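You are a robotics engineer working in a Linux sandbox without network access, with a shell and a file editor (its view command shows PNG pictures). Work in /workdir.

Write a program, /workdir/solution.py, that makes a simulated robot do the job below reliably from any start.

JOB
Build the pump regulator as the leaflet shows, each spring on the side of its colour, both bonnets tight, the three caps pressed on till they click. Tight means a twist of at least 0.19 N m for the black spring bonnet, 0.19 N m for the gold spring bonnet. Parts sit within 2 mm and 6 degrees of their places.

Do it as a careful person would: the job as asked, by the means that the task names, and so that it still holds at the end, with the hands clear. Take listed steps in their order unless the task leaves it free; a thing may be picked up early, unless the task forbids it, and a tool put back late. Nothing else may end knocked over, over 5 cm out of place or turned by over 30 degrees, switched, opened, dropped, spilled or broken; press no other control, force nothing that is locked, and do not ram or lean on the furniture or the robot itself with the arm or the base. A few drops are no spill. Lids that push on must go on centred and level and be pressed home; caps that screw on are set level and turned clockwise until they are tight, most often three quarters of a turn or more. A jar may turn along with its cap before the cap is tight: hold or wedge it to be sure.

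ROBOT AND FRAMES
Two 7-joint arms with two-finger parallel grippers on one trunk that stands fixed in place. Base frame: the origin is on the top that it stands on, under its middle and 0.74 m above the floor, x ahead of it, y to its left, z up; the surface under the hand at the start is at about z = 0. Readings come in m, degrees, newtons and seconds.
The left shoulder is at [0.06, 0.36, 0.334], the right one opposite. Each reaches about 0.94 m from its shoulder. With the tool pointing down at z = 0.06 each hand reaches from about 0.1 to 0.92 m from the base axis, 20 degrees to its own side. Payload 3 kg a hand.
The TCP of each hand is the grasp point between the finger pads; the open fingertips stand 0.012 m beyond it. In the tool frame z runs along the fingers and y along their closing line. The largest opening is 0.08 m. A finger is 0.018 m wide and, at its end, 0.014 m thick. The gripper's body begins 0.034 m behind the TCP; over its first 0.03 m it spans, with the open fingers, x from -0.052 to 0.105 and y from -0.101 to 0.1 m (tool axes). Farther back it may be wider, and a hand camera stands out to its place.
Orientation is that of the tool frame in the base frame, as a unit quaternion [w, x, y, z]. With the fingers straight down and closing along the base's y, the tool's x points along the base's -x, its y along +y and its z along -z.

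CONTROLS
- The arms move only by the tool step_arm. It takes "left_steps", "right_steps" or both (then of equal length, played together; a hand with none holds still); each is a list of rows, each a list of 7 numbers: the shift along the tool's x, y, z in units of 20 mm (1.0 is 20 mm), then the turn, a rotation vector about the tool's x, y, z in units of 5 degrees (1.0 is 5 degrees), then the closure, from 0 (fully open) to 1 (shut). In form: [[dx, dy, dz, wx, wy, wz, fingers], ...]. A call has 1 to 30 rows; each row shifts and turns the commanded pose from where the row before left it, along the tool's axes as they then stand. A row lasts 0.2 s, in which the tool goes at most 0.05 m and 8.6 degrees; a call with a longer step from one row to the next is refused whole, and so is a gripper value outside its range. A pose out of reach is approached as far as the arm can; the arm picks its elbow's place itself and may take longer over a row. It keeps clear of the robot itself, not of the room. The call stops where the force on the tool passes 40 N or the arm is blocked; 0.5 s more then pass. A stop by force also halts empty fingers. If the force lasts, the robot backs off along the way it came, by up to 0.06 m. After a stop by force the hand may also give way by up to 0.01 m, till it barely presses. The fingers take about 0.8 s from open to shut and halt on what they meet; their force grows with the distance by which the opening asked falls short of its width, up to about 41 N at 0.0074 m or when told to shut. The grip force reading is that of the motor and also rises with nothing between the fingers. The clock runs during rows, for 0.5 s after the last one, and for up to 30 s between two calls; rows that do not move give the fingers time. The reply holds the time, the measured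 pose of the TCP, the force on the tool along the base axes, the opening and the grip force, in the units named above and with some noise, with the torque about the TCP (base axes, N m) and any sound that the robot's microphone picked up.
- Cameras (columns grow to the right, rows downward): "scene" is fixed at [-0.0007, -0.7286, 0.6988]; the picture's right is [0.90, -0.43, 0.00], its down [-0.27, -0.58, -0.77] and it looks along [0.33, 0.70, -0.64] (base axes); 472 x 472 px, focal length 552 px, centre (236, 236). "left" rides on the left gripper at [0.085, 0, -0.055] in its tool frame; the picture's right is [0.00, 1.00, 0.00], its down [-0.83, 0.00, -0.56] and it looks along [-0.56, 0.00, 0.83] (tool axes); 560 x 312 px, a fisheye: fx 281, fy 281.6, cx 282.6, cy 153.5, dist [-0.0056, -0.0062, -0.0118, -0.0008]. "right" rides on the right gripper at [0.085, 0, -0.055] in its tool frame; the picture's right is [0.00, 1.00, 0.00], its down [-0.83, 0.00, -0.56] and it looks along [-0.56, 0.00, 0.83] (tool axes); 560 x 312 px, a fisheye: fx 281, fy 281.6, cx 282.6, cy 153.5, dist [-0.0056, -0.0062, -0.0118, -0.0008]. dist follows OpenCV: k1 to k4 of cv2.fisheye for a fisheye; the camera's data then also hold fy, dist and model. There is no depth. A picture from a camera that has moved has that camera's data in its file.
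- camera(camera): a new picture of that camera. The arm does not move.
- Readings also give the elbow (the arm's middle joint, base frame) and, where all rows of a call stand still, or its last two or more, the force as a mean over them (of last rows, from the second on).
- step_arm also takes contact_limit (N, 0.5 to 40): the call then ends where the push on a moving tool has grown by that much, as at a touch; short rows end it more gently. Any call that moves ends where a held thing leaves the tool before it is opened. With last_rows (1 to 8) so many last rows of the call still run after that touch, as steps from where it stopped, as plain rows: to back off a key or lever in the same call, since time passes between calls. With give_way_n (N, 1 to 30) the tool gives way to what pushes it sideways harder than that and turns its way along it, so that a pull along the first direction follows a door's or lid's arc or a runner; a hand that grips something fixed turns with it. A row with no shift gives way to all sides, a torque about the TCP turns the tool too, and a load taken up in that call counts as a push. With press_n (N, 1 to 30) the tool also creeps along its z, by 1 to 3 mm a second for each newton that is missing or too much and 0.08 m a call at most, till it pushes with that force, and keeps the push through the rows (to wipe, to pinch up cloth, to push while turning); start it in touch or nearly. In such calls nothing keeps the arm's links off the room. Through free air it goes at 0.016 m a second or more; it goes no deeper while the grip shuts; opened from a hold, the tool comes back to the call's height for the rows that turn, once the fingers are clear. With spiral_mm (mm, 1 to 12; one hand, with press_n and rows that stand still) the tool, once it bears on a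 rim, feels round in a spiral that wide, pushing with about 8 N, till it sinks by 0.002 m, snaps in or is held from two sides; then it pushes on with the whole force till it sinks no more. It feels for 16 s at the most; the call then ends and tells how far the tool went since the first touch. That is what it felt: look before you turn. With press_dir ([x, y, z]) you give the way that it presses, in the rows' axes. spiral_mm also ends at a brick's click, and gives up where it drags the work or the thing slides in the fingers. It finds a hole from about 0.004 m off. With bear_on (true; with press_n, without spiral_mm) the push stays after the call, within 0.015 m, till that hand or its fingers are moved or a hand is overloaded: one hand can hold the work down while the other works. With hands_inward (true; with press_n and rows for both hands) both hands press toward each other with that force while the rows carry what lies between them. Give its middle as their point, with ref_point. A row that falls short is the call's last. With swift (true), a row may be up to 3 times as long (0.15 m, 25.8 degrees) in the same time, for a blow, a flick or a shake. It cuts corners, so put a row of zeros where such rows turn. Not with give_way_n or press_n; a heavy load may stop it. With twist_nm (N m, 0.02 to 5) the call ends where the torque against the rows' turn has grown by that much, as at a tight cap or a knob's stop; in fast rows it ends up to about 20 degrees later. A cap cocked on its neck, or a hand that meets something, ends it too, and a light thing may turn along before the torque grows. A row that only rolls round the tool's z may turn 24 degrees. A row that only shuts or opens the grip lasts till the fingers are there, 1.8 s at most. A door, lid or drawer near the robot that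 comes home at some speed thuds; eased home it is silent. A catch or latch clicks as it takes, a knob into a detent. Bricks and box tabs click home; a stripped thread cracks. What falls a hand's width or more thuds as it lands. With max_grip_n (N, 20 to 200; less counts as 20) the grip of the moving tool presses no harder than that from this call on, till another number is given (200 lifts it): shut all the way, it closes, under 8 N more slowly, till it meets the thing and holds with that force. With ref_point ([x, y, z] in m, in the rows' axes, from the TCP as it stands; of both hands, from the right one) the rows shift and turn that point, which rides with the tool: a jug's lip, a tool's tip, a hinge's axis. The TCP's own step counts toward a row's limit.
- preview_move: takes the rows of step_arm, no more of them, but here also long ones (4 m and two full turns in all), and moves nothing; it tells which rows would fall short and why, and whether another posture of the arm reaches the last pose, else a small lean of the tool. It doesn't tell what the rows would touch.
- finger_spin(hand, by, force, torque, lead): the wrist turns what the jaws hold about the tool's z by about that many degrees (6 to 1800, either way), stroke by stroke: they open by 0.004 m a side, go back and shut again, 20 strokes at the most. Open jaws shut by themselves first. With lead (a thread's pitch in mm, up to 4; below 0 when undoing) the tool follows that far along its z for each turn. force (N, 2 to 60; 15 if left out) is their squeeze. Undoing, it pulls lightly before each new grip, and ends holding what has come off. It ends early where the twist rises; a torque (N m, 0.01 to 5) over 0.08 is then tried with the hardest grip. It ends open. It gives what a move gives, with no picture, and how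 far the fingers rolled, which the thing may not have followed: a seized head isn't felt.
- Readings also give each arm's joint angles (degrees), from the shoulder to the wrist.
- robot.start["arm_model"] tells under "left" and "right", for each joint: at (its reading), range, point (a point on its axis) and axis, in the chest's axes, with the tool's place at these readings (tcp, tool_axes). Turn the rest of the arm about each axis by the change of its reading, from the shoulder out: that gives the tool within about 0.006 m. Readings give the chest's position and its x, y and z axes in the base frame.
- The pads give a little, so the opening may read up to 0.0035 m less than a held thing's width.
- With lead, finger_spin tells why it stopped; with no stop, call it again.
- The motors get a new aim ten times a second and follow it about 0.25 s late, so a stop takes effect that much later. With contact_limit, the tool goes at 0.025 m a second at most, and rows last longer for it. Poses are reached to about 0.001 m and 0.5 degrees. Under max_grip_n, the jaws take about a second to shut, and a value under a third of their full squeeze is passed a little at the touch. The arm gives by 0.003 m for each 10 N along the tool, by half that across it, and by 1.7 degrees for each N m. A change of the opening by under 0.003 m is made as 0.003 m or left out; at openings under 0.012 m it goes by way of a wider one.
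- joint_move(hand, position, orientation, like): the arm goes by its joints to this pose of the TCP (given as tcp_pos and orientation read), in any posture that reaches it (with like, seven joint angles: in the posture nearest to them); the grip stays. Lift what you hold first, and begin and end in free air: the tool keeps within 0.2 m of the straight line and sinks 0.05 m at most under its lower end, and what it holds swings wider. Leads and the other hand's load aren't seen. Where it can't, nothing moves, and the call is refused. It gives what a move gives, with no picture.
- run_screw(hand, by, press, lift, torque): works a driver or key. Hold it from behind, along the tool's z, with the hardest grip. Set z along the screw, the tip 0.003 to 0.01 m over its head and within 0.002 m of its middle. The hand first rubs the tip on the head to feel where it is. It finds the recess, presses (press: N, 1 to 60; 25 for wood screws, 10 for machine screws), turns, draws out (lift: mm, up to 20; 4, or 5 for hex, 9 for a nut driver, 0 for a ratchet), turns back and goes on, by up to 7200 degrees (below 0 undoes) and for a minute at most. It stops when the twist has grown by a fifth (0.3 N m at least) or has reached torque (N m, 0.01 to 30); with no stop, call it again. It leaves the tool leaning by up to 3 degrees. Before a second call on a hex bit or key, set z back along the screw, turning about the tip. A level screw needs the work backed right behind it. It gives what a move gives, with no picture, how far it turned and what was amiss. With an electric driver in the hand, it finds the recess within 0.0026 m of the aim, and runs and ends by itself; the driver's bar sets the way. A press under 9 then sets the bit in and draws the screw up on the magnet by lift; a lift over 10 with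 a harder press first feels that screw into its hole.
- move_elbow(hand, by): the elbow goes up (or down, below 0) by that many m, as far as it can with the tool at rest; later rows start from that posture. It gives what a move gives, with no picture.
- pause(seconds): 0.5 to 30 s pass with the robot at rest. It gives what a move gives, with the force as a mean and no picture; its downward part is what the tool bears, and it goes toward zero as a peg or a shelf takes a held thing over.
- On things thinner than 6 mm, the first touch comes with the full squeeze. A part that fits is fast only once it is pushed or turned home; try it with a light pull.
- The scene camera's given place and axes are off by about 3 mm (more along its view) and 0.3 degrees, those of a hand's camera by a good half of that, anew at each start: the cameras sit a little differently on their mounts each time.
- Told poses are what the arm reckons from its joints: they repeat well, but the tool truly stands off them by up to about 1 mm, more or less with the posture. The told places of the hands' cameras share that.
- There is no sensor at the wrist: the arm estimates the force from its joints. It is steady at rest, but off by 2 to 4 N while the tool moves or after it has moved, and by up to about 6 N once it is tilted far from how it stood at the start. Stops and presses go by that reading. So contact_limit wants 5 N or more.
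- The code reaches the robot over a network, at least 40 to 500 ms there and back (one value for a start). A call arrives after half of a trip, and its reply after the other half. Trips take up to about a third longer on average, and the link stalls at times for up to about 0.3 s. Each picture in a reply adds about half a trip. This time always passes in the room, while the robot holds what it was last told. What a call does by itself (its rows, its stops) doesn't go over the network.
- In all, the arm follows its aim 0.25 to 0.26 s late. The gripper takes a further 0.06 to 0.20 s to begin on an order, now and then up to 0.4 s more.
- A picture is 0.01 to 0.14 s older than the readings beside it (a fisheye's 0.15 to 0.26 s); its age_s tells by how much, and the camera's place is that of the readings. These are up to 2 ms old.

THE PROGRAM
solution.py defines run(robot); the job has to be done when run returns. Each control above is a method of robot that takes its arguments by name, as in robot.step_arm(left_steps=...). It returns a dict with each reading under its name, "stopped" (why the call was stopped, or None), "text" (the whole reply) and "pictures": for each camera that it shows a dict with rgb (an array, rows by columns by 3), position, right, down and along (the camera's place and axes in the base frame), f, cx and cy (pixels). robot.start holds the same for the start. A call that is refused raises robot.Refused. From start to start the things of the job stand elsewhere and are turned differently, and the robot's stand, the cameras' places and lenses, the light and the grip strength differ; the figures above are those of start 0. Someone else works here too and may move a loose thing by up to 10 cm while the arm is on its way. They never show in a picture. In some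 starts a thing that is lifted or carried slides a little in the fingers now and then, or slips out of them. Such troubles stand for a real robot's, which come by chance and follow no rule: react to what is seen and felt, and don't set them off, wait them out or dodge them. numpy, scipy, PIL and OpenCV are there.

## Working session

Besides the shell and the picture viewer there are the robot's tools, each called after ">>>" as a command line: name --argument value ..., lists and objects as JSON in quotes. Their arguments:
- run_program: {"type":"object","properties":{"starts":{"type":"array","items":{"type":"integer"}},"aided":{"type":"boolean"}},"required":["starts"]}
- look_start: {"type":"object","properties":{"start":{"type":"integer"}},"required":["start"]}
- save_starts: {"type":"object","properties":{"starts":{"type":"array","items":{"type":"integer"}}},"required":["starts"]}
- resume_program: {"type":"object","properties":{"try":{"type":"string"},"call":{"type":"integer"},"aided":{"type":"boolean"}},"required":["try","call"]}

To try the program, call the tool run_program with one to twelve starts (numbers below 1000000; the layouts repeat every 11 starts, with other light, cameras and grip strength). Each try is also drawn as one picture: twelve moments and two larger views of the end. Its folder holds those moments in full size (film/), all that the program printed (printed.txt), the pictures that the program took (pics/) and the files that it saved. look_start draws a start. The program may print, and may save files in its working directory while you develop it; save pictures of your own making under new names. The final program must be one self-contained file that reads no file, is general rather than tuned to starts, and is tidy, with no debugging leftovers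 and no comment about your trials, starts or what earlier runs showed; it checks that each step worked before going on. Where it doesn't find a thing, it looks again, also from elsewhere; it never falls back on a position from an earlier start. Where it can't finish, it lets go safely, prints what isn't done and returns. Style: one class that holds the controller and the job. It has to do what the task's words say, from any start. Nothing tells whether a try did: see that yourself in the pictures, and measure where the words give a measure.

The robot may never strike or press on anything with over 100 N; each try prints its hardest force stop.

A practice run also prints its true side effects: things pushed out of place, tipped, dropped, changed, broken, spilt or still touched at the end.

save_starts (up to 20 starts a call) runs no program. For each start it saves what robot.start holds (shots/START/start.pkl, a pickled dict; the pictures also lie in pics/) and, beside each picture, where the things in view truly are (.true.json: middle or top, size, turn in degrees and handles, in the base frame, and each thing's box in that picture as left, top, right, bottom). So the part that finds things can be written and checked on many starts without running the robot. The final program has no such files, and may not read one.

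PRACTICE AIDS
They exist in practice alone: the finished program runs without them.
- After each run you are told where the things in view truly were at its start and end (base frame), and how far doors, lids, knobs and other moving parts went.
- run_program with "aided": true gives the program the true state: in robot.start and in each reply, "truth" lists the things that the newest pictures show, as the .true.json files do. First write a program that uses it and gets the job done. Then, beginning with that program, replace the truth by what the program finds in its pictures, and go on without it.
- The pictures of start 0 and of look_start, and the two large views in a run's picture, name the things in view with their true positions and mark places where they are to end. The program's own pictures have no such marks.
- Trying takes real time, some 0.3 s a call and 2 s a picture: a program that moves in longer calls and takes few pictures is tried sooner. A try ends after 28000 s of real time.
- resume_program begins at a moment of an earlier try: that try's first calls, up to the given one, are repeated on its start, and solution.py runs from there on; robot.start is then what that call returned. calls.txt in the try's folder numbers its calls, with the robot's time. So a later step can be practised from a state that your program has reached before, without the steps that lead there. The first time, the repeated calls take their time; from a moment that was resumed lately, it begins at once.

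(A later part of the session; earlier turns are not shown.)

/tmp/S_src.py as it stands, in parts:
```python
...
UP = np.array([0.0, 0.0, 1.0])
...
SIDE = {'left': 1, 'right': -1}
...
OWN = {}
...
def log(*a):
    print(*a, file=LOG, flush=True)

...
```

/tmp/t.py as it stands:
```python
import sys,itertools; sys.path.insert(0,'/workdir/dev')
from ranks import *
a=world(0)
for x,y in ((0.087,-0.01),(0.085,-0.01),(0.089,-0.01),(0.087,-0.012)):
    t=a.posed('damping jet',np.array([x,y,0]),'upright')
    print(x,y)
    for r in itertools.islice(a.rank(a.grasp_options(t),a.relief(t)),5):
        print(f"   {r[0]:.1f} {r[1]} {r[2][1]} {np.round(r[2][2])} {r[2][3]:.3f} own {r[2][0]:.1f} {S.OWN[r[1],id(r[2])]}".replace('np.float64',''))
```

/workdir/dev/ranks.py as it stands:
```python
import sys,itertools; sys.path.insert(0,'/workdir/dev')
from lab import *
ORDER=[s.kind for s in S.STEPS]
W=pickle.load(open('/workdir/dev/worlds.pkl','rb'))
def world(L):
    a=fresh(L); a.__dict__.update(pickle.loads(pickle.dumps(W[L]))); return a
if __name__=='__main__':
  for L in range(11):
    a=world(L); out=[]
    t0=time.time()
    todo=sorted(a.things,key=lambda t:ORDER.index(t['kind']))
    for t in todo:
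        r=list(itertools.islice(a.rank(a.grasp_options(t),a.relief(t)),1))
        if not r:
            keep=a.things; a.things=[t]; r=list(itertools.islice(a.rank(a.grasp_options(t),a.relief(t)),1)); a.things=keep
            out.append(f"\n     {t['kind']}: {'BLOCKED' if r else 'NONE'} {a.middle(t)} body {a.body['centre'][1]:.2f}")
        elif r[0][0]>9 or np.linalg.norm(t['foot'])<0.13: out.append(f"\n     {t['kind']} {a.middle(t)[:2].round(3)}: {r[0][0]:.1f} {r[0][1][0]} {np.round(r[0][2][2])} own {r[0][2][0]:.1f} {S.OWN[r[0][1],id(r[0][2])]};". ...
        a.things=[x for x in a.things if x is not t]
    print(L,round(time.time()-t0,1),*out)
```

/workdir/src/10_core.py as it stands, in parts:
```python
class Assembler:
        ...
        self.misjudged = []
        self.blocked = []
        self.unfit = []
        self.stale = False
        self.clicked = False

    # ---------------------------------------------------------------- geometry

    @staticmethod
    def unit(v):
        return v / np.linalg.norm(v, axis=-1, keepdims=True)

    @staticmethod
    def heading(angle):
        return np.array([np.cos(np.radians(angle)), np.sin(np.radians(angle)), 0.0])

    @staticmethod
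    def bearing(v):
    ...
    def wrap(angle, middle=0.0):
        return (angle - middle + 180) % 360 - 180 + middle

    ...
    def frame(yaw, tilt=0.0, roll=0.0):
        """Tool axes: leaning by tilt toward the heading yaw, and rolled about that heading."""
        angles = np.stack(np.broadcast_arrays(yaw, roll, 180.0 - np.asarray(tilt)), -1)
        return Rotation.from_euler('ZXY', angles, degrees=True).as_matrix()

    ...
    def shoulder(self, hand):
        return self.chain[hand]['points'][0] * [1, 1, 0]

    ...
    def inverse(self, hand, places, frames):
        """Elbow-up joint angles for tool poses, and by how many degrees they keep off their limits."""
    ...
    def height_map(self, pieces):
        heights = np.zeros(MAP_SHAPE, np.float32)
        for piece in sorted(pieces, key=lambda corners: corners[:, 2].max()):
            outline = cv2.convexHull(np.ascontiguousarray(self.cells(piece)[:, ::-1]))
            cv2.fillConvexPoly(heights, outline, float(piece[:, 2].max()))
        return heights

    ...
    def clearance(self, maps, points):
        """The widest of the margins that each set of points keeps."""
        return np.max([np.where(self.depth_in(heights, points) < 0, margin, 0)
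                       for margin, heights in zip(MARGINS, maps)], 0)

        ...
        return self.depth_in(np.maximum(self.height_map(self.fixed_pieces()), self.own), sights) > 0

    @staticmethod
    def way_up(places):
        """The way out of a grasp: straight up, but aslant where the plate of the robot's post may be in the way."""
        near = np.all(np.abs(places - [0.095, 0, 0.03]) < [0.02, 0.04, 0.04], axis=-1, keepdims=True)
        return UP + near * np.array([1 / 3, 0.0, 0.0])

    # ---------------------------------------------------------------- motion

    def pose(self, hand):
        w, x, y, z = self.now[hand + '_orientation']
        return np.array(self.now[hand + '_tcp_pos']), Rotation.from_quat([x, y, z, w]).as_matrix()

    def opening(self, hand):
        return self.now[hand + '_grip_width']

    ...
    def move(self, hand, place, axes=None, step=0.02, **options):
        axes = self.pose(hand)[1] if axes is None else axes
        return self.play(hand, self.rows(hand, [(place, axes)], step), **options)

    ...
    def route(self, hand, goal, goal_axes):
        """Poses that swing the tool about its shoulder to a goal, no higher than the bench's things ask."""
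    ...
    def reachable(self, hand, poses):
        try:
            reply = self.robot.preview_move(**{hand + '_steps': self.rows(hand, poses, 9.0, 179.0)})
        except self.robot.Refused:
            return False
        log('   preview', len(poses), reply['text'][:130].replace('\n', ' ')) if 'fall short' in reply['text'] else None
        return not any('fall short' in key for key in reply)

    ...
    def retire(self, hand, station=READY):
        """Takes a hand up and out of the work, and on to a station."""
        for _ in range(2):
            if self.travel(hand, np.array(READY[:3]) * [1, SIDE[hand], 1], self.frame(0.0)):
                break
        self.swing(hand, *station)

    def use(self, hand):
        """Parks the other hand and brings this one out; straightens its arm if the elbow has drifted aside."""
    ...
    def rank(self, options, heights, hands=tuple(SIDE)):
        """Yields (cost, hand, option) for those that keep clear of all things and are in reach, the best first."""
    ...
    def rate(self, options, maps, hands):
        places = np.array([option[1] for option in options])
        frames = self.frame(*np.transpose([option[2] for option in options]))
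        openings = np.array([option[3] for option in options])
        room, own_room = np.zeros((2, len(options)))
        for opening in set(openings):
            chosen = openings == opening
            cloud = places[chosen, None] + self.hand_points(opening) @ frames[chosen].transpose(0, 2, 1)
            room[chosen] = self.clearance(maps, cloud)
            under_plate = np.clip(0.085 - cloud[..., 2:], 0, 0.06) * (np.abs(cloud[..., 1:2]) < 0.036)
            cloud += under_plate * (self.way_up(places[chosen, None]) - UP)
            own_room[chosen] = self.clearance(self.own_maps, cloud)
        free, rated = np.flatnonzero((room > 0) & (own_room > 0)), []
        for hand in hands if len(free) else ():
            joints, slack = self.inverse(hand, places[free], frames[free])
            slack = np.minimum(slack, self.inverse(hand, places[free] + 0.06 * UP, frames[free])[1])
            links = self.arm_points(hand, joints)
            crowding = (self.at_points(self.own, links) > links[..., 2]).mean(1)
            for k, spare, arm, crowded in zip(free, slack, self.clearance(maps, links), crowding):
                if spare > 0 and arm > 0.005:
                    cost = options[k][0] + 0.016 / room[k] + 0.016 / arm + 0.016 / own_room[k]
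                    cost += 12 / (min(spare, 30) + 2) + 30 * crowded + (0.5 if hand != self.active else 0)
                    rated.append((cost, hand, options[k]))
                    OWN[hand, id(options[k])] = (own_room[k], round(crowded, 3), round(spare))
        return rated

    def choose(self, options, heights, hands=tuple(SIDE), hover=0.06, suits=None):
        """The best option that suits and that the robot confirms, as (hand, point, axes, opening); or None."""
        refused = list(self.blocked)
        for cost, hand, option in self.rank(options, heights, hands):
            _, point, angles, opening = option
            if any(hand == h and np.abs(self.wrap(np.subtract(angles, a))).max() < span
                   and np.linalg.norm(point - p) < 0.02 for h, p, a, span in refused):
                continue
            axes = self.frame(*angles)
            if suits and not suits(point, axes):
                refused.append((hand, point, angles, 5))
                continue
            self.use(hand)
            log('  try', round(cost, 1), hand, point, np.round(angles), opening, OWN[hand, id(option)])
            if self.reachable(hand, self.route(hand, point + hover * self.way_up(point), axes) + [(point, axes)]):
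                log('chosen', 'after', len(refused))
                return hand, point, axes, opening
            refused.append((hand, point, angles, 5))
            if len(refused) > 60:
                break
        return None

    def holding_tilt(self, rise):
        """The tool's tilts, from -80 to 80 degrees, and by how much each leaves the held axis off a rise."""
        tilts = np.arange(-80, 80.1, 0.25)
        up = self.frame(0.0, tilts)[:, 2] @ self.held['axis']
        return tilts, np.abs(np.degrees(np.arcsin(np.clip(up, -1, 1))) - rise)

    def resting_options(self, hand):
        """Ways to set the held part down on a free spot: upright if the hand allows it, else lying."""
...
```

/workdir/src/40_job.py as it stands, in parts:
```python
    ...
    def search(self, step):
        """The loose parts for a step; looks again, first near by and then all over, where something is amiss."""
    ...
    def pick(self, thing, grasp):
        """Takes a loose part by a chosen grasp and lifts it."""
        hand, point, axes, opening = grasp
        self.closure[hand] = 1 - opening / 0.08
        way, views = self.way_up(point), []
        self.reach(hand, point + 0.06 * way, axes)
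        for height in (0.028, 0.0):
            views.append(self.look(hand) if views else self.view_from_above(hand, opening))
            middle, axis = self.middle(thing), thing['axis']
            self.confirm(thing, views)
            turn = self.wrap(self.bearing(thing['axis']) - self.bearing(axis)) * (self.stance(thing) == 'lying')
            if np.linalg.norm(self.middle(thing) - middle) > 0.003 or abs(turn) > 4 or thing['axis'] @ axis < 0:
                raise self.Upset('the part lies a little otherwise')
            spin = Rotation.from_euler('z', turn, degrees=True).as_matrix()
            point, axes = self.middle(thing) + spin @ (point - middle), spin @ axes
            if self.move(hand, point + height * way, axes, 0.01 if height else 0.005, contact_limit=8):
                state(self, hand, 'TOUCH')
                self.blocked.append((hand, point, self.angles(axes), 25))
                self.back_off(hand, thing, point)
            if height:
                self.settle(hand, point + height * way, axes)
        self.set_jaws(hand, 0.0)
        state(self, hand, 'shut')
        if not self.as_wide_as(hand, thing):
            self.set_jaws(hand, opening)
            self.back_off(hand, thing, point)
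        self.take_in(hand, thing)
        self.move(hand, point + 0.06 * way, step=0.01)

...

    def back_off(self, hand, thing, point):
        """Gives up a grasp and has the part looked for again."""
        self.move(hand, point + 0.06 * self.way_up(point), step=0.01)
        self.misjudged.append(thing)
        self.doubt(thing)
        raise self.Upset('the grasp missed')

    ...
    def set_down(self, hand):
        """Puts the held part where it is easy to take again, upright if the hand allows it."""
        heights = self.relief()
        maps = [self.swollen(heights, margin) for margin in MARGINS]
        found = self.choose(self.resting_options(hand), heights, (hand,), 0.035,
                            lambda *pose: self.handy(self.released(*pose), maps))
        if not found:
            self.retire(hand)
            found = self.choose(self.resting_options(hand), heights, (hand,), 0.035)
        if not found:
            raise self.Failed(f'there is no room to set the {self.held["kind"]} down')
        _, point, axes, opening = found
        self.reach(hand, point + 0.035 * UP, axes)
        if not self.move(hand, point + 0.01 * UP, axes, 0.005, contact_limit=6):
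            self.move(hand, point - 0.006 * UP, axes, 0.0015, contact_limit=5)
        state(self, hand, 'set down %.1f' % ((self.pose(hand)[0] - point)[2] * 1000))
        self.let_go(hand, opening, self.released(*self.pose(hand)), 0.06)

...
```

```bash
cd /workdir && for r in 026_start44 026_start42 026_start43; do echo "#### $r"; sed -e 's/np.float64//g; s/np.float32//g' runs/$r/log.txt | grep -E "=====|UPSET|LOST|TOUCH|hidden|peck|spiral sunk|press |spin|twist|shows|jet \[|sits|END" | sed -E 's/\[[ 0-9.e-]+\] F \[[^]]*\] T \[[^]]*\]//' | cut -c1-110 | tr -s ' ' | awk '/=====/{printf "\n"} {printf "%s |", $0}' | cut -c1-520; echo; done
```

```text
#### 026_start44

===== damping jet 0 164.5 |UPSET the part lies a little otherwise | sits damping jet 0.84 [0. 0.6 1.9] w 0.0115 0.0115 | peck (0, 0) sunk 7.9 of 4.5 w 0.0115 43.0 None t 260.1 | jet [(0.6258199806430799)] |
===== jet cap 0 265.8 | sits jet cap 0.71 [-0. -0.7 0.7] w 0.0168 0.0168 | peck (0, 0) sunk 7.7 of 3.0 w 0.0168 42.6 stopped in row 9 (right hand): the force on the tool changed by  | press 16 w 0.0168 42.9 None t 314.4 |
===== pressure spool 1 317.6 | sits pressure spool 0.63 [ 0. -0.1 1. ] w 0.0106 0.0106 | peck (0, 0) sunk 3.0 of 27.0 w 0.0103 43.2 stopped in row 6 (left hand): the force on the tool changed by  | spiral sunk 34.9 w 0.0108 43.6 stopped in row 2 (left hand): it sank and bears again, or is held from two  | shows pressure spool 0.48 [(1.0)] |
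===== flow spool -1 380.7 | sits flow spool 0.54 [-0. -0.3 0.8] w 0.0138 0.0138 | peck (0, 0) sunk 2.2 of 27.0 w 0.0138 42.8 stopped in row 5 (right hand): the force on the tool changed by | spiral sunk 34.5 w 0.0138 43.2 stopped in row 2 (right hand): it sank and bears again, or is held from two | shows flow spool 0.46 [(1.0)] |
===== spring seat 1 440.1 |UPSET something has been moved | sits spring seat 0.78 [ 0. -0.5 1. ] w 0.0193 0.0193 | peck (0, 0) sunk 9.9 of 5.5 w 0.0193 43.1 stopped in row 9 (right hand): the force on the tool changed by  | shows spring seat 0.8 [(0.83)] |
===== spring seat -1 546.4 | sits spring seat 0.74 [0. 0.6 0.8] w 0.02 0.02 | peck (0, 0) sunk 10.1 of 5.5 w 0.02 42.9 stopped in row 9 (left hand): the force on the tool changed by as | shows spring seat 0.83 [(0.84)] |
===== red regulator spring 1 606.8 | sits red regulator spring 0.88 [0. 0.1 1.3] w 0.0196 0.0196 | shows spring seat 0.84 [(0.79)] | peck (0, 0) sunk 6.2 of 2.8 w 0.0196 42.9 stopped in row 7 (left hand): the force on the tool changed by a | shows red regulator spring 0.91 [(0.97)] |
===== green regulator spring -1 651.7 | sits green regulator spring 0.83 [-0. -0.4 0.6] w 0.0196 0.0198 | shows spring seat 0.84 [(0.78)] | peck (0, 0) sunk 5.9 of 2.8 w 0.0196 43.0 stopped in row 7 (right hand): the force on the tool changed by  | shows green regulator spring 0.89 [(0.95)] |
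===== spring guide 1 704.4 | sits spring guide 0.48 [-0. -0.3 0.9] w 0.0196 0.0196 | shows red regulator spring 0.91 [(0.93)] | peck (0, 0) sunk 12.3 of 6.5 w 0.0196 42.6 stopped in row 10 (right hand): the force on the tool changed b | shows spring guide 0.6 [(0.81)] |
===== spring guide -1 742.0 | sits spring guide 0.38 [ 0. -0.2 0.2] w 0.0193 0.0193 | shows green regulator spring 0.89 [(0.96)] | peck (0, 0) sunk 12.2 of 6.5 w 0.0193 43.2 stopped in row 10 (right hand): the force on the tool changed b | shows spring guide 0.6 [(0.79)] |
===== black spring bonnet 1 810.5 | sits black spring bonnet 0.48 [-0. 0.2 2.8] w 0.035 0.035 | shows spring guide 0.65 [(0.85)] | peck (0, 0) sunk 58.7 of 51.0 w 0.035 42.6 stopped in row 3 (left hand): the force on the tool changed by  | spin 720.0 w 0.0538 0.0 None t 945.1 | spin 679.0 w 0.0536 0.1 the twist at the wrist rose to the torque asked for t 1008.6 | twist w 0.0345 43.0 stopped in row 3 (left hand): the torque grew by the amount asked; the commanded pose  |
===== gold spring bonnet -1 1014.5 |UPSET the part lies a little otherwise | sits gold spring bonnet 0.68 [-0. 0.4 2.3] w 0.0389 0.0389 | shows spring guide 0.57 [(0.78)] | peck (0, 0) sunk 58.7 of 51.0 w 0.0389 43.3 stopped in row 3 (left hand): the force on the tool changed by | spin 720.0 w 0.0591 0.1 None t 1171.2 | spin 677.0 w 0.0591 0.1 the twist at the wrist rose to the torque asked for t 1234.0 | twist w 0.0384 42.9 stopped in row 4 (left hand): the torque grew by the amount asked; the commanded pose  |
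===== red tamper cap 1 1240.3 | sits red tamper cap 0.79 [0. 0.5 0.5] w 0.02 0.02 | peck (0, 0) sunk 10.5 of 6.5 w 0.02 43.0 stopped in row 9 (left hand): the force on the tool changed by as | press 16 w 0.02 43.0 None t 1270.7 |
===== green tamper cap -1 1274.5 | hidden [(1.0), (0.09)] | sits green tamper cap 0.83 [0. 0.9 1.6] w 0.0235 0.0235 | peck (0, 0) sunk 1.4 of 6.5 w 0.0235 42.7 stopped in row 5 (left hand): the force on the tool changed by a | spiral sunk 10.5 w 0.0235 42.6 stopped in row 2 (left hand): it sank and bears again, or is held from two  | press 16 w 0.0235 42.7 None t 1326.8 | press 23 w 0.0235 43.0 None t 1329.2 |END 1341.3 |

#### 026_start42

===== damping jet 0 149.2 | hidden [(1.0), (0.0)] | sits damping jet 0.87 [-0. -0.2 1.1] w 0.0119 0.0119 | peck (0, 0) sunk 8.0 of 4.5 w 0.0119 29.1 None t 198.6 | jet [(0.5901856302023474)] |
===== jet cap 0 203.6 | sits jet cap 0.74 [-0. -0.2 0.5] w 0.0168 0.0168 | peck (0, 0) sunk 3.2 of 3.0 w 0.0165 29.2 stopped in row 6 (left hand): the force on the tool changed by a | press 16 w 0.0165 29.1 None t 230.6 |
===== pressure spool 1 233.5 | sits pressure spool 0.66 [ 0. -0.2 -0.1] w 0.011 0.011 | peck (0, 0) sunk 1.7 of 27.0 w 0.011 29.5 stopped in row 6 (left hand): the force on the tool changed by a | spiral sunk 35.1 w 0.011 28.9 stopped in row 2 (left hand): it sank and bears again, or is held from two s | shows pressure spool 0.44 [(1.0)] |
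===== flow spool -1 279.7 | sits flow spool 0.53 [-0. -0.2 0.3] w 0.0139 0.0139 | peck (0, 0) sunk 2.9 of 27.0 w 0.0139 28.9 stopped in row 6 (left hand): the force on the tool changed by  | spiral sunk 34.8 w 0.0139 28.8 stopped in row 2 (left hand): it sank and bears again, or is held from two  | shows flow spool 0.44 [(1.0)] |
===== spring seat 1 316.7 | sits spring seat 0.81 [-0. -0.1 0.1] w 0.02 0.02 | peck (0, 0) sunk 9.9 of 5.5 w 0.02 28.7 stopped in row 9 (left hand): the force on the tool changed by as  | shows spring seat 0.82 [(0.81)] |
===== spring seat -1 364.4 | sits spring seat 0.8 [-0. 0.1 -0.7] w 0.02 0.02 | peck (0, 0) sunk 2.4 of 5.5 w 0.02 28.7 stopped in row 5 (right hand): the force on the tool changed by as | spiral sunk 10.1 w 0.02 29.4 stopped in row 2 (right hand): it sank and bears again, or is held from two s | shows spring seat 0.81 [(0.83)] |
===== red regulator spring 1 415.4 | sits red regulator spring 0.86 [ 0. -0.3 -0.1] w 0.02 0.02 | shows spring seat 0.85 [(0.76)] | peck (0, 0) sunk 6.3 of 2.8 w 0.02 28.6 stopped in row 7 (left hand): the force on the tool changed by as  | shows red regulator spring 0.9 [(0.97)] |
===== green regulator spring -1 465.5 | sits green regulator spring 0.82 [-0. -0.5 0.2] w 0.02 0.02 | shows spring seat 0.83 [(0.76)] | peck (0, 0) sunk 0.2 of 2.8 w 0.02 29.5 stopped in row 5 (left hand): the force on the tool changed by as  | peck (0, 0) sunk 0.6 of 2.8 w 0.02 28.9 stopped in row 5 (left hand): the force on the tool changed by as  | peck (1.2, 0) sunk 0.1 of 2.8 w 0.02 29.1 stopped in row 5 (left hand): the force on the tool changed by a | peck (-1.2, 0) sunk 6.1 of 2.8 w 0.02 29.2 stopped in row
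===== spring guide 1 516.1 | sits spring guide 0.47 [-0. 0. 0.1] w 0.0194 0.0194 | shows red regulator spring 0.91 [(0.98)] | peck (0, 0) sunk 11.9 of 6.5 w 0.0194 28.8 stopped in row 10 (left hand): the force on the tool changed by | shows spring guide 0.6 [(0.83)] |
===== spring guide -1 564.2 | sits spring guide 0.32 [0. 0.1 3. ] w 0.0197 0.0197 | shows green regulator spring 0.9 [(0.93)] | peck (0, 0) sunk 12.0 of 6.5 w 0.0197 29.6 stopped in row 10 (right hand): the force on the tool changed b | shows spring guide 0.64 [(0.83)] |
===== black spring bonnet 1 609.5 | sits black spring bonnet 0.53 [ 0. -0.1 0.1] w 0.0351 0.0351 | shows spring guide 0.62 [(0.85)] | peck (0, 0) sunk 58.9 of 51.0 w 0.0351 29.3 stopped in row 3 (right hand): the force on the tool changed b | spin 720.0 w 0.0539 0.0 None t 744.4 | spin 676.0 w 0.0534 0.0 the twist at the wrist rose to the torque asked for t 804.5 | twist w 0.0345 29.4 stopped in row 3 (right hand): the torque grew by the amount asked; the commanded pose |
===== gold spring bonnet -1 809.3 | sits gold spring bonnet 0.69 [-0. 0.3 1.9] w 0.0386 0.0386 | shows spring guide 0.66 [(0.82)] | peck (0, 0) sunk 58.8 of 51.0 w 0.0386 28.9 stopped in row 3 (right hand): the force on the tool changed b | spin 720.0 w 0.0586 0.1 None t 921.5 | spin 674.0 w 0.0589 0.2 the twist at the wrist rose to the torque asked for t 980.8 | twist w 0.0389 28.5 stopped in row 3 (right hand): the torque grew by the amount asked; the commanded pose |
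===== red tamper cap 1 985.7 | sits red tamper cap 0.84 [0. 0. 0.6] w 0.0203 0.0203 | peck (0, 0) sunk 2.1 of 6.5 w 0.0203 29.4 stopped in row 6 (right hand): the force on the tool changed by  | spiral sunk 10.7 w 0.0203 28.6 stopped in row 2 (right hand): it sank and bears again, or is held from two | press 16 w 0.0203 29.2 None t 1018.5 | press 23 w 0.0203 29.0 None t 1020.8 |
===== green tamper cap -1 1023.6 | sits green tamper cap 0.85 [-0. -0.4 -0.2] w 0.0235 0.0235 | peck (0, 0) sunk 1.0 of 6.5 w 0.0235 29.4 stopped in row 5 (left hand): the force on the tool changed by a | spiral sunk 10.6 w 0.0235 28.9 stopped in row 2 (left hand): it sank and bears again, or is held from two  | press 16 w 0.0235 29.2 None t 1077.7 | press 23 w 0.0238 28.9 None t 1080.0 |END 1092.7 |

#### 026_start43

===== damping jet 0 144.1 | sits damping jet 0.78 [ 0. -0. 0.5] w 0.0118 0.0118 | peck (0, 0) sunk 2.7 of 4.5 w 0.0118 43.0 stopped in row 5 (right hand): the force on the tool changed by  | spiral sunk 9.5 w 0.0118 42.8 stopped in row 2 (right hand): it sank and bears again, or is held from two  | jet [(0.5878475974816874)] |
===== jet cap 0 218.0 | sits jet cap 0.73 [ 0. -0.1 0.5] w 0.0168 0.0168 | peck (0, 0) sunk 3.0 of 3.0 w 0.0168 43.4 stopped in row 6 (right hand): the force on the tool changed by  | press 16 w 0.0168 43.1 None t 243.6 |
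===== pressure spool 1 246.3 | sits pressure spool 0.64 [ 0. -0.6 0.7] w 0.0106 0.0106 | peck (0, 0) sunk 20.8 of 27.0 w 0.0106 42.9 stopped in row 15 (right hand): the force on the tool changed  | spiral sunk 34.5 w 0.0106 43.3 stopped in row 2 (right hand): it sank and bears again, or is held from two | shows pressure spool 0.43 [(1.0)] |
===== flow spool -1 291.2 | sits flow spool 0.49 [0. 0.2 0.5] w 0.014 0.014 | peck (0, 0) sunk 30.7 of 27.0 w 0.014 42.8 None t 321.6 | shows flow spool 0.43 [(1.0)] |
===== spring seat 1 325.0 | sits spring seat 0.8 [0. 0.4 0.5] w 0.0199 0.0199 | peck (0, 0) sunk 10.0 of 5.5 w 0.0199 43.1 stopped in row 9 (left hand): the force on the tool changed by  | shows spring seat 0.83 [(0.82)] |
===== spring seat -1 372.6 | sits spring seat 0.79 [-0. -0.2 0. ] w 0.0193 0.0196 | peck (0, 0) sunk 9.6 of 5.5 w 0.0193 43.6 stopped in row 9 (right hand): the force on the tool changed by  | shows spring seat 0.82 [(0.82)] |
===== red regulator spring 1 422.4 | sits red regulator spring 0.85 [-0. -0.1 1.5] w 0.0199 0.0199 | shows spring seat 0.82 [(0.74)] | peck (0, 0) sunk 6.0 of 2.8 w 0.0199 43.3 stopped in row 7 (right hand): the force on the tool changed by  | shows red regulator spring 0.9 [(0.97)] |
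===== green regulator spring -1 452.4 | sits green regulator spring 0.82 [-0. -0.5 1.2] w 0.0199 0.0199 | shows spring seat 0.83 [(0.77)] | peck (0, 0) sunk 6.0 of 2.8 w 0.0199 43.4 stopped in row 7 (right hand): the force on the tool changed by  | shows green regulator spring 0.89 [(0.94)] |
===== spring guide 1 531.7 | sits spring guide 0.48 [-0. -0.4 0.6] w 0.019 0.019 | shows red regulator spring 0.89 [(0.96)] | peck (0, 0) sunk 12.2 of 6.5 w 0.0196 43.2 stopped in row 10 (right hand): the force on the tool changed b | shows spring guide 0.59 [(0.83)] |
===== spring guide -1 558.0 | hidden [(1.0), (0.0)] | sits spring guide 0.4 [-0. -0.1 2. ] w 0.0193 0.0188 | shows green regulator spring 0.89 [(0.93)] | peck (0, 0) sunk 11.7 of 6.5 w 0.0193 43.2 stopped in row 10 (right hand): the force on the tool changed b | shows spring guide 0.6 [(0.85)] |
===== black spring bonnet 1 583.8 |UPSET something has been moved | sits black spring bonnet 0.47 [0. 0.4 1.2] w 0.0344 0.0344 | shows spring guide 0.63 [(0.83)] | peck (0, 0) sunk 58.8 of 51.0 w 0.0344 43.3 stopped in row 3 (left hand): the force on the tool changed by | spin 680.0 w 0.0526 0.0 None t 806.6 | spin 720.0 w 0.0535 0.0 None t 869.6 | spin 21.0 w 0.0524 0.0 the twist at the wrist rose to the torque asked for t 883.6 | twist w 0.0344 42.6 stopped in row 3 (left hand): the torque grew by the amount aske
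===== gold spring bonnet -1 888.0 | sits gold spring bonnet 0.64 [0. 0.4 3.3] w 0.0389 0.0389 | shows spring guide 0.64 [(0.83)] | peck (0, 0) sunk 59.1 of 51.0 w 0.0389 43.1 stopped in row 4 (left hand): the force on the tool changed by | spin 720.0 w 0.0599 0.1 None t 1000.0 | spin 675.0 w 0.0599 0.1 the twist at the wrist rose to the torque asked for t 1063.4 | twist w 0.0389 43.7 stopped in row 3 (left hand): the torque grew by the amount asked; the commanded pose  |
===== red tamper cap 1 1068.0 | sits red tamper cap 0.85 [ 0. -0.1 0.5] w 0.0202 0.0202 | peck (0, 0) sunk 10.7 of 6.5 w 0.0202 42.9 stopped in row 10 (right hand): the force on the tool changed b | press 16 w 0.0202 42.4 None t 1111.9 | press 23 w 0.0202 42.6 None t 1114.1 |
===== green tamper cap -1 1116.8 | sits green tamper cap 0.83 [ 0. -0.3 -0.5] w 0.0235 0.0235 | peck (0, 0) sunk 9.5 of 6.5 w 0.0235 42.8 stopped in row 9 (right hand): the force on the tool changed by  | press 16 w 0.0235 43.4 None t 1151.8 |END 1162.3 |
```

```bash
cd /workdir && cat src/exp5.py; sed -e 's/np.float64//g; s/np.float32//g' runs/021_start40/log.txt | tail -50 | cut -c1-330; sed -e 's/np.float64//g; s/np.float32//g' runs/026_start51/log.txt | grep -E "^travel|^swing|elbow" | tail -8 | cut -c1-200; tail -22 runs/026_start51/calls.txt | cut -c1-200
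```

```text
def run(robot):
    import pickle, collections
    now = robot.start
    robot.start = {**pickle.load(open('/workdir/shots/7/start.pkl', 'rb')), **now}
    a = Assembler(robot); a.active = 'left'
    a.carriers = [dict(centre=np.array([.23, .37, 0]), yaw=-90.)]
    heights = a.swollen(np.maximum(a.relief(), a.own), 0.002)
    foot = np.array([.146, .433, 0])
    for hand in ('left', 'right'):
        a.use(hand)
        if hand == 'left': a.retire(hand)
        res = collections.defaultdict(list)
        for yaw in range(0, 360, 20):
            for tilt in (0, 15, 30, -15, -30, -42, -55, -68):
                for roll in (0, 20, -20):
                    axes = a.frame(yaw, tilt, roll)
                    point = foot + UP * (0.0125 + a.tip_reach(tilt))
                    cloud = point + a.hand_points(0.032) @ axes.T
                    if a.depth_in(heights, cloud) > 0 or cloud[:, 2].min() < 0.002: continue
                    r = robot.preview_move(**{hand + '_steps': a.rows(hand, [(point + 0.08 * UP + 0.08 * a.heading(30), axes), (point, axes)], 9.0, 179.0)})
                    t = r['text'].replace('\n', ' ')
                    log(hand, yaw, tilt, roll, t[:420] if 'fall short' in t else 'OK')
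travel left [0.44 0.44 0.36] [-0.  0.  0.] top 0.36 miss 0.0016 None [10.4, -31.6, -20.0, 143.8, -11.2, 66.5, -2.2]
swing left [-11.3, -29.5, -0.6, 143.8, -0.3, 65.6, -11.5] None 241.2
left 0 -30 -20 left hand would fall short: row 2 (row 2: the arm would meet the robot's body; short by 0.037 m and 0.0 degrees; no clear posture reaches the last pose from here)
left 0 -42 -20 left hand would fall short: row 2 (row 2: the arm would meet the robot's body; short by 0.037 m and 0.0 degrees; no clear posture reaches the last pose from here)
left 20 -42 -20 left hand would fall short: row 2 (row 2: the arm would meet the robot's body; short by 0.013 m and 0.0 degrees; no clear posture reaches the last pose from here; it does with the tool turned by [-23.0, -1.0, 19.0] degrees about the base axes)
left 40 -55 0 OK
left 60 -55 0 OK
left 80 -55 0 left hand would fall short: row 2 (row 2: the arm would meet the robot's body; short by 0.032 m and 0.0 degrees; no clear posture reaches the last pose from here; it does with the tool turned by [3.0, 17.0, -25.0] degrees about the base axes)
left 180 30 0 left hand would fall short: row 3 (row 3: the arm would meet the robot's body; short by 0.058 m and 0.0 degrees; no clear posture reaches the last pose from here)
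left 200 30 0 left hand would fall short: row 2 (row 2: the arm would meet the robot's body; short by 0.085 m and 0.0 degrees; no clear posture reaches the last pose from here; it does with the tool turned by [-24.0, -9.0, 15.0] degrees about the base axes)
left 200 30 20 left hand would fall short: row 2 (row 2: the arm would meet the robot's body; short by 0.06 m and 0.0 degrees; no clear posture reaches the last pose from here; it does with the tool turned by [-26.0, -4.0, 14.0] degrees about the base axes)
left 220 30 0 left hand would fall short: row 2 (row 2: the arm would meet the robot's body; short by 0.084 m and 0.0 degrees; no clear posture reaches the last pose from here; it does with the tool turned by [-14.0, 2.0, 5.0] degrees about the base axes)
left 220 30 20 left hand would fall short: row 2 (row 2: the arm would meet the robot's body; short by 0.077 m and 0.0 degrees; no clear posture reaches the last pose from here; it does with the tool turned by [-12.0, -6.0, 7.0] degrees about the base axes)
left 240 30 0 left hand would fall short: row 2 (row 2: joint 4, 7 at its end (1 is at the shoulder); short by 0.062 m and 0.0 degrees; no clear posture reaches the last pose from here; it does with the tool turned by [-14.0, -3.0, 5.0] degrees about the base axes)
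left 240 30 20 left hand would fall short: row 2 (row 2: joint 4, 7 at its end (1 is at the shoulder); short by 0.105 m and 0.0 degrees; no clear posture reaches the last pose from here; it does with the tool turned by [-15.0, -2.0, 1.0] degrees about the base axes)
travel left [0.44 0.44 0.36] [-0.  0.  0.] top 0.36 miss 0.0001 None [-11.1, -29.5, -0.7, 143.8, -0.4, 65.6, -11.9]
swing left [-78.2, -13.8, -1.0, 126.7, -0.1, 67.1, -34.1] None 246.5
swing right [-11.7, -29.4, -0.2, 143.6, -0.1, 66.0, -11.7] None 249.2
right 0 -30 -20 right hand would fall short: row 1, 2 (row 1: the arm would meet the other arm; short by 0.165 m and 6.0 degrees; no clear posture reaches the last pose from here)
right 0 -42 -20 right hand would fall short: row 1, 2 (row 1: the arm is stretched; short by 0.153 m and 7.0 degrees; no clear posture reaches the last pose from here)
right 20 -42 -20 right hand would fall short: row 1, 2 (row 1: the arm is stretched; short by 0.186 m and 9.0 degrees; no clear posture reaches the last pose from here)
right 40 -55 0 right hand would fall short: row 1, 2 (row 1: the arm is stretched; short by 0.206 m and 14.0 degrees; no clear posture reaches the last pose from here)
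right 60 -55 0 right hand would fall short: row 1, 2 (row 1: the arm is stretched; short by 0.231 m and 19.0 degrees; no clear posture reaches the last pose from here)
right 80 -55 0 right hand would fall short: row 1, 2 (row 1: the arm would meet the other arm; short by 0.268 m and 26.0 degrees; no clear posture reaches the last pose from here)
right 180 30 0 right hand would fall short: row 2, 3 (row 2: the arm would meet the robot's body; short by 0.43 m and 80.0 degrees; no clear posture reaches the last pose from here)
right 200 30 0 right hand would fall short: row 1, 2 (row 1: the arm would meet the robot's body; short by 0.402 m and 66.0 degrees; no clear posture reaches the last pose from here)
right 200 30 20 right hand would fall short: row 1, 2 (row 1: the arm would meet the robot's body; short by 0.447 m and 77.0 degrees; no clear posture reaches the last pose from here)
right 220 30 0 right hand would fall short: row 1, 2 (row 1: the arm would meet the robot's body; short by 0.368 m and 53.0 degrees; no clear posture reaches the last pose from here)
right 220 30 20 right hand would fall short: row 1, 2 (row 1: the arm would meet the robot's body; short by 0.421 m and 64.0 degrees; no clear posture reaches the last pose from here)
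right 240 30 0 right hand would fall short: row 1, 2 (row 1: the arm would meet the robot's body; short by 0.341 m and 43.0 degrees; no clear posture reaches the last pose from here)
right 240 30 20 right hand would fall short: row 1, 2 (row 1: the arm would meet the robot's body; short by 0.389 m and 51.0 degrees; no clear posture reaches the last pose from here)
travel left [0.316  0.0037 0.084 ] [-80. -33.   0.] top 0.15 miss 0.0008 None [30.4, 26.7, 28.2, 124.9, -25.4, 66.4, -2.6]
   elbow [42.9, 24.3, 15.6, 125.4, -19.5, 64.3, -7.0] 196.5 [ 0.0002  0.0006 -0.0005]
travel left [ 0.383  -0.0384  0.0585] [-120.  -33.   -0.] top 0.085 miss 0.0007 None [44.8, 31.4, 14.3, 119.2, -44.4, 57.5, -28.1]
travel left [ 0.3855 -0.0356  0.081 ] [140.   0.   0.] top 0.084 miss 0.0006 None [5.7, 28.3, 41.3, 132.4, -37.1, 31.1, -143.3]
   elbow [32.2, 21.6, 16.8, 134.2, -13.8, 25.8, -159.4] 224.3 [ 0.0004 -0.0004 -0.0003]
travel left [0.3202 0.1296 0.1167] [-0.  0.  0.] top 0.123 miss 0.0008 None [35.7, -5.7, 6.5, 165.6, 1.6, 20.3, 40.9]
travel left [0.44 0.44 0.36] [-0.  0.  0.] top 0.36 miss 0.0019 None [16.3, -32.9, -25.2, 143.6, -14.4, 67.3, 0.5]
swing left [-77.9, -13.7, -1.3, 126.6, 0.0, 67.3, -34.3] None 271.2
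142 248.4 s pause
143 248.6 s camera
144 250.6 s step_arm
145 251.5 s step_arm
146 252.4 s step_arm
147 254.6 s step_arm
148 255.8 s step_arm
149 257.3 s step_arm
150 258.9 s step_arm
151 260.1 s pause
152 260.4 s camera
153 262.3 s preview_move
154 262.6 s preview_move
155 262.9 s preview_move
156 263.1 s preview_move
157 263.4 s preview_move
158 263.7 s preview_move
159 264.1 s preview_move
160 264.3 s preview_move
161 264.6 s preview_move
162 267.6 s step_arm
163 271.2 s joint_move
```

```bash
cd /workdir && python3 - <<'E'
s=open('/workdir/src/10_core.py').read()
def rep(a,b):
    global s
    assert s.count(a)==1,(s.count(a),a)
    s=s.replace(a,b)
old=s[s.index("    @staticmethod\n    def way_up(places):"):s.index("    # ---------------------------------------------------------------- motion")]
rep(old,'''    def way_out(self, places, frames):
        """The way out of a grasp: straight up, but aslant where the tool leans far over to get close to the robot."""
        posts = np.array([np.zeros(3), *(self.shoulder(hand) for hand in SIDE)])
        close = np.linalg.norm((places[..., None, :] - posts)[..., :2], axis=-1).min(-1, keepdims=True) < 0.135
        return UP - (close & (frames[..., 2:, 0] > 0.5)) * frames[..., 2] * [1.2, 1.2, 0]

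''')
rep('''        room, own_room = np.zeros((2, len(options)))
''','''        ways = self.way_out(places, frames)
        room, own_room = np.zeros((2, len(options)))
''')
rep('''            under_plate = np.clip(0.085 - cloud[..., 2:], 0, 0.06) * (np.abs(cloud[..., 1:2]) < 0.036)
            cloud += under_plate * (self.way_up(places[chosen, None]) - UP)
            own_room[chosen] = self.clearance(self.own_maps, cloud)
''','''            under_plate = np.clip(0.085 - cloud[..., 2:], 0, 0.022) * (np.abs(cloud[..., 1:2]) < 0.036)
            own_room[chosen] = self.clearance(self.own_maps, cloud + under_plate * (ways[chosen, None] - UP))
''')
rep("self.inverse(hand, places[free] + 0.06 * UP, frames[free])[1])","self.inverse(hand, (places + 0.06 * ways)[free], frames[free])[1])")
old=s[s.index("    def choose(self"):s.index("    def holding_tilt(self")]
rep(old,'''    def choose(self, options, heights, hands=tuple(SIDE), hover=0.06, suits=None, again=True):
        """The best option that suits and that the robot confirms, as (hand, point, axes, opening); or None."""
        refused, asked = list(self.blocked), 0
        for cost, hand, option in self.rank(options, heights, hands):
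            _, point, angles, opening = option
            if any(hand == h and np.abs(self.wrap(np.subtract(angles, a))).max() < span
                   and np.linalg.norm(point - p) < 0.02 for h, p, a, span in refused):
                continue
            axes = self.frame(*angles)
            if not suits or suits(point, axes):
                self.use(hand)
                log('  try', round(cost, 1), hand, point, np.round(angles), opening, OWN[hand, id(option)])
                above = point + hover * self.way_out(point, axes)
                if self.reachable(hand, self.route(hand, above, axes) + [(point, axes)]):
                    log('chosen', 'after', len(refused))
                    return hand, point, axes, opening
                asked += 1
            refused.append((hand, point, angles, 5))
            if asked > 50:
                break
        if asked and again:
            self.retire(self.active)
            return self.choose(options, heights, hands, hover, suits, False)
        return None

''')
open('/workdir/src/10_core.py','w').write(s)

s=open('/workdir/src/40_job.py').read()
rep("way, views = self.way_up(point), []","way, views = self.way_out(point, axes), []")
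assert s.count("self.back_off(hand, thing, point)")==2
s=s.replace("self.back_off(hand, thing, point)","self.back_off(hand, thing, point + 0.06 * way)")
rep('''    def back_off(self, hand, thing, point):
        """Gives up a grasp and has the part looked for again."""
        self.move(hand, point + 0.06 * self.way_up(point), step=0.01)
''','''    def back_off(self, hand, thing, place):
        """Gives up a grasp and has the part looked for again."""
        self.move(hand, place, step=0.01)
''')
rep('''        if not found:
            self.retire(hand)
            found = self.choose(self.resting_options(hand), heights, (hand,), 0.035)
''','''        found = found or self.choose(self.resting_options(hand), heights, (hand,), 0.035)
''')
open('/workdir/src/40_job.py','w').write(s)
E
python3 /tmp/t.py | head -8; python3 dev/ranks.py | grep -E "^[0-9]|\[ ?0\.(0|1[0-4])"
for r in 026_start44 026_start42 026_start43; do echo "#### $r"; sed -e 's/np.float64//g; s/np.float32//g' runs/$r/log.txt | grep -E "calibrated|=====|peck|spiral sunk|truth|^  try|shut" | python3 -c "
import sys,re
last=None;tr=None;step=None;hand=None
for l in sys.stdin:
    if 'calibrated' in l: print(l.strip()[:170])
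    elif '=====' in l: step=l.split('=====')[1].strip()
    elif l.startswith('  try'): hand=l.split()[2]; ang=re.findall(r'\[([^\]]*)\]',l)[1]
    elif 'truth' in l: tr=re.search(r'err (\[[^\]]*\])',l).group(1)
    elif 'peck' in l or 'spiral' in l:
        m=re.search(r'sunk (\S+).*?\[([^\]]*)\]',l); p=[round(float(x)*1000,1) for x in m.group(2).split()]
        print('  ',step[:22].ljust(22),hand[0],ang,l.split()[0],m.group(1),p[:2],tr if 'peck' in l else '')
"; done
```

```text
0.087 -0.01
   18.0 left [ 0.087  -0.01    0.0236] [350 -50   0] 0.029 own 8.2 ((0.004), (0.0), 35)
   18.1 right [ 0.087  -0.01    0.0236] [350 -50   0] 0.029 own 8.2 ((0.004), (0.0), 24)
   19.2 left [ 0.0909 -0.0107  0.0236] [350 -50   0] 0.029 own 9.4 ((0.004), (0.0), 35)
   19.2 left [ 0.0831 -0.0093  0.0236] [350 -50   0] 0.029 own 9.4 ((0.004), (0.0), 35)
   19.3 right [ 0.0909 -0.0107  0.0236] [350 -50   0] 0.029 own 9.4 ((0.004), (0.0), 25)
0.085 -0.01
   18.0 left [ 0.085  -0.01    0.0236] [350 -50   0] 0.029 own 8.2 ((0.004), (0.0), 35)
0 5.9 
     damping jet [ 0.085 -0.011]: 17.7 l [350 -41   0] own 10.4 ((0.004), (0.0), 31); 
1 5.1 
     spring seat [0.088 0.245]: 13.6 r [130  33   0] own 6.8 ((0.004), (0.0), 31); 
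2 8.2 
     jet cap [0.132 0.244]: 10.7 r [160  18   0] own 5.5 ((0.007), (0.0), 58); 
     red tamper cap [0.022 0.205]: 11.6 r [130  26   0] own 6.2 ((0.007), (0.009), 27); 
3 5.4 
     jet cap [0.116 0.007]: 11.9 r [200  33   0] own 6.8 ((0.007), (0.0), 28); 
     gold spring bonnet [0.092 0.179]: 12.5 r [ 79. -20.  15.] own 5.6 ((0.004), (0.0), 60);
4 6.5 
5 5.5 
     spring seat [ 0.019 -0.115]: 8.8 l [90  0  0] own 1.2 ((0.007), (0.065), 33); 
     spring guide [0.128 0.033]: 10.4 r [240  10   0] own 4.8 ((0.007), (0.012), 24); 
6 7.7 
     green tamper cap [0.104 0.005]: 14.3 r [ 10 -41   0] own 7.4 ((0.004), (0.0), 31);
7 7.1 
     jet cap [0.146 0.434]: 15.0 l [ 40 -56   0] own 8.7 ((0.011), (0.0), 9); 
8 5.7 
9 6.0 
10 6.2 
#### 026_start44
calibrated right {'centre': array([ 0.3207, -0.0704,  0.    ]), 'yaw': (-0.06581235533348631)} [-0.0018 -0.0026  0.001 ] [0.0381 0.0763 0.103 ] 0.7585268020629883
calibrated left {'centre': array([ 0.3206, -0.0695,  0.    ]), 'yaw': (-0.0870848382735639)} [ 0.002 -0.001 -0.004] [ 0.0679 -0.1982  0.1253] 0.7654735445976257
   damping jet 0 164.5    l  0. -0.  0. peck 7.9 [320.3, -69.5] [ 0.1 -0.5 -0.4]
   jet cap 0 265.8        r 0. 0. 0. peck 7.7 [321.5, -69.6] [0.7 0.4 0.1]
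   pressure spool 1 317.6 l 0. 0. 0. peck 3.0 [321.0, -21.7] [0.5 0.6 0.1]
   pressure spool 1 317.6 l 0. 0. 0. spiral 34.9 [320.2, -22.2] 
   flow spool -1 380.7    r  0. -0.  0. peck 2.2 [321.7, -118.3] [ 0.3 -0.7  0.1]
   flow spool -1 380.7    r  0. -0.  0. spiral 34.5 [320.9, -118.1] 
   spring seat 1 440.1    r  0. -0.  0. peck 9.9 [319.9, -22.0] [-0.5 -0.1  0.4]
   spring seat -1 546.4   l 0. 0. 0. peck 10.1 [320.7, -118.2] [ 1.2 -0.2 -0.2]
   red regulator spring 1 l 0. 0. 0. peck 6.2 [316.1, -22.1] [-0.   0.   0.3]
   green regulator spring r 0. 0. 0. peck 5.9 [319.9, -117.9] [ 0.9 -0.2  0.4]
   spring guide 1 704.4   r  0. -0.  0. peck 12.3 [321.4, -22.8] [ 0.6 -0.3  0.2]
   spring guide -1 742.0  r  0. -0.  0. peck 12.2 [320.6, -118.9] [ 0.5 -0.7  0.4]
   black spring bonnet 1  l 0. 0. 0. peck 58.7 [319.2, -21.7] [ 0.7  0.  -0.3]
   gold spring bonnet -1  l 0. 0. 0. peck 58.7 [319.5, -117.7] [-0.1  0.1 -0.3]
   red tamper cap 1 1240. l 0. 0. 0. peck 10.5 [321.2, -22.0] [ 0.2 -0.   0. ]
   green tamper cap -1 12 l   0. -10.   0. peck 1.4 [320.5, -117.6] [-0.7 -0.5 -0.3]
   green tamper cap -1 12 l   0. -10.   0. spiral 10.5 [319.8, -117.7] 
#### 026_start42
calibrated right {'centre': array([ 0.3198, -0.07  ,  0.    ]), 'yaw': (0.10102727833033436)} [-0.0006 -0.0004 -0.0017] [-0.0518 -0.198  -0.1758] 0.7562673687934875
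calibrated left {'centre': array([ 0.3199, -0.0701,  0.    ]), 'yaw': (0.0001156972201160712)} [-0.0006 -0.0003 -0.003 ] [ 0.0484  0.0489 -0.0776] 0.7491346597671509
   damping jet 0 149.2    l  0. -0.  0. peck 8.0 [319.8, -69.8] [ 0.1  0.9 -0.3]
   jet cap 0 203.6        l 0. 0. 0. peck 3.2 [320.7, -70.1] [1.  0.4 0.2]
   pressure spool 1 233.5 l 0. 0. 0. peck 1.7 [320.5, -22.1] [0.5 0.2 0.3]
   pressure spool 1 233.5 l 0. 0. 0. spiral 35.1 [320.8, -21.0] 
   flow spool -1 279.7    l  0. -0.  0. peck 2.9 [320.6, -117.9] [ 0.8  0.1 -0.1]
   flow spool -1 279.7    l  0. -0.  0. spiral 34.8 [320.4, -117.6] 
   spring seat 1 316.7    l 0. 0. 0. peck 9.9 [320.1, -21.8] [ 1.4  0.2 -0.4]
   spring seat -1 364.4   r 0. 0. 0. peck 2.4 [320.8, -117.7] [ 1.4 -0.4  0.4]
   spring seat -1 364.4   r 0. 0. 0. spiral 10.1 [322.4, -118.8] 
   red regulator spring 1 l 0. 0. 0. peck 6.3 [321.1, -22.5] [ 2.   0.6 -0.1]
   green regulator spring l 0. 0. 0. peck 0.2 [319.9, -118.4] [2.1 0.7 0.2]
   green regulator spring l 0. 0. 0. peck 0.6 [320.7, -118.3] [2.1 0.7 0.2]
   green regulator spring l 0. 0. 0. peck 0.1 [319.1, -118.5] [2.1 0.7 0.2]
   green regulator spring l 0. 0. 0. peck 6.1 [321.5, -118.8] [2.1 0.7 0.2]
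   spring guide 1 516.1   l 0. 0. 0. peck 11.9 [320.5, -22.2] [0.4 0.7 0.3]
   spring guide -1 564.2  r 0. 0. 0. peck 12.0 [320.5, -117.9] [-0.   0.2  0.3]
   black spring bonnet 1  r 0. 0. 0. peck 58.9 [320.0, -22.0] [ 0.4 -0.4  0.1]
   gold spring bonnet -1  r 0. 0. 0. peck 58.8 [318.9, -118.2] [-0.3 -0.4 -0. ]
   red tamper cap 1 985.7 r 0. 0. 0. peck 2.1 [320.4, -22.0] [ 1.2 -0.3  0.1]
   red tamper cap 1 985.7 r 0. 0. 0. spiral 10.7 [320.7, -21.7] 
   green tamper cap -1 10 l 0. 0. 0. peck 1.0 [320.6, -118.2] [ 1.2  0.7 -0.2]
   green tamper cap -1 10 l 0. 0. 0. spiral 10.6 [321.5, -117.7] 
#### 026_start43
calibrated right {'centre': array([0.3202, 0.0797, 0.    ]), 'yaw': (-0.03115176730879708)} [ 0.0002 -0.0001  0.0008] [-0.0961 -0.1615 -0.0403] 0.733997642993927
calibrated left {'centre': array([0.3201, 0.0803, 0.    ]), 'yaw': (-0.08184011959221499)} [ 0.0003  0.0011 -0.0011] [-0.1592 -0.0049 -0.0049] 0.7543959617614746
   damping jet 0 144.1    r  0. 10.  0. peck 2.7 [320.8, 80.1] [ 0.5  0.1 -0.4]
   damping jet 0 144.1    r  0. 10.  0. spiral 9.5 [321.4, 79.2] 
   jet cap 0 218.0        r 0. 0. 0. peck 3.0 [319.9, 80.1] [0.3 0.2 0.3]
   pressure spool 1 246.3 r  0. -0.  0. peck 20.8 [320.6, 127.7] [-0.1  0.4  0.2]
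   pressure spool 1 246.3 r  0. -0.  0. spiral 34.5 [320.3, 127.4] 
   flow spool -1 291.2    r 0. 0. 0. peck 30.7 [320.2, 31.7] [ 0.7  0.  -0.1]
   spring seat 1 325.0    l 0. 0. 0. peck 10.0 [320.0, 127.7] [ 1.2 -0.2 -0.8]
   spring seat -1 372.6   r 0. 0. 0. peck 9.6 [320.7, 32.5] [ 0.3 -0.   0.1]
   red regulator spring 1 r  0. -0.  0. peck 6.0 [320.1, 128.3] [-0.1 -0.4 -0.5]
   green regulator spring r 0. 0. 0. peck 6.0 [320.9, 31.8] [ 0.1  0.5 -0. ]
   spring guide 1 531.7   r 0. 0. 0. peck 12.2 [320.6, 128.0] [ 0.6 -0.4 -0.5]
   spring guide -1 558.0  r 0. 0. 0. peck 11.7 [324.7, 32.2] [-0.2 -0.3  0.8]
   black spring bonnet 1  l 0. 0. 0. peck 58.8 [320.1, 127.8] [-0.4  0.1  0.1]
   gold spring bonnet -1  l 0. 0. 0. peck 59.1 [319.6, 31.8] [-0.8  0.1 -0.2]
   red tamper cap 1 1068. r  0. -0.  0. peck 10.7 [320.1, 128.2] [ 0.4  0.4 -0.5]
   green tamper cap -1 11 r 0. 0. 0. peck 9.5 [320.7, 31.7] [0.3 0.3 1.6]
```

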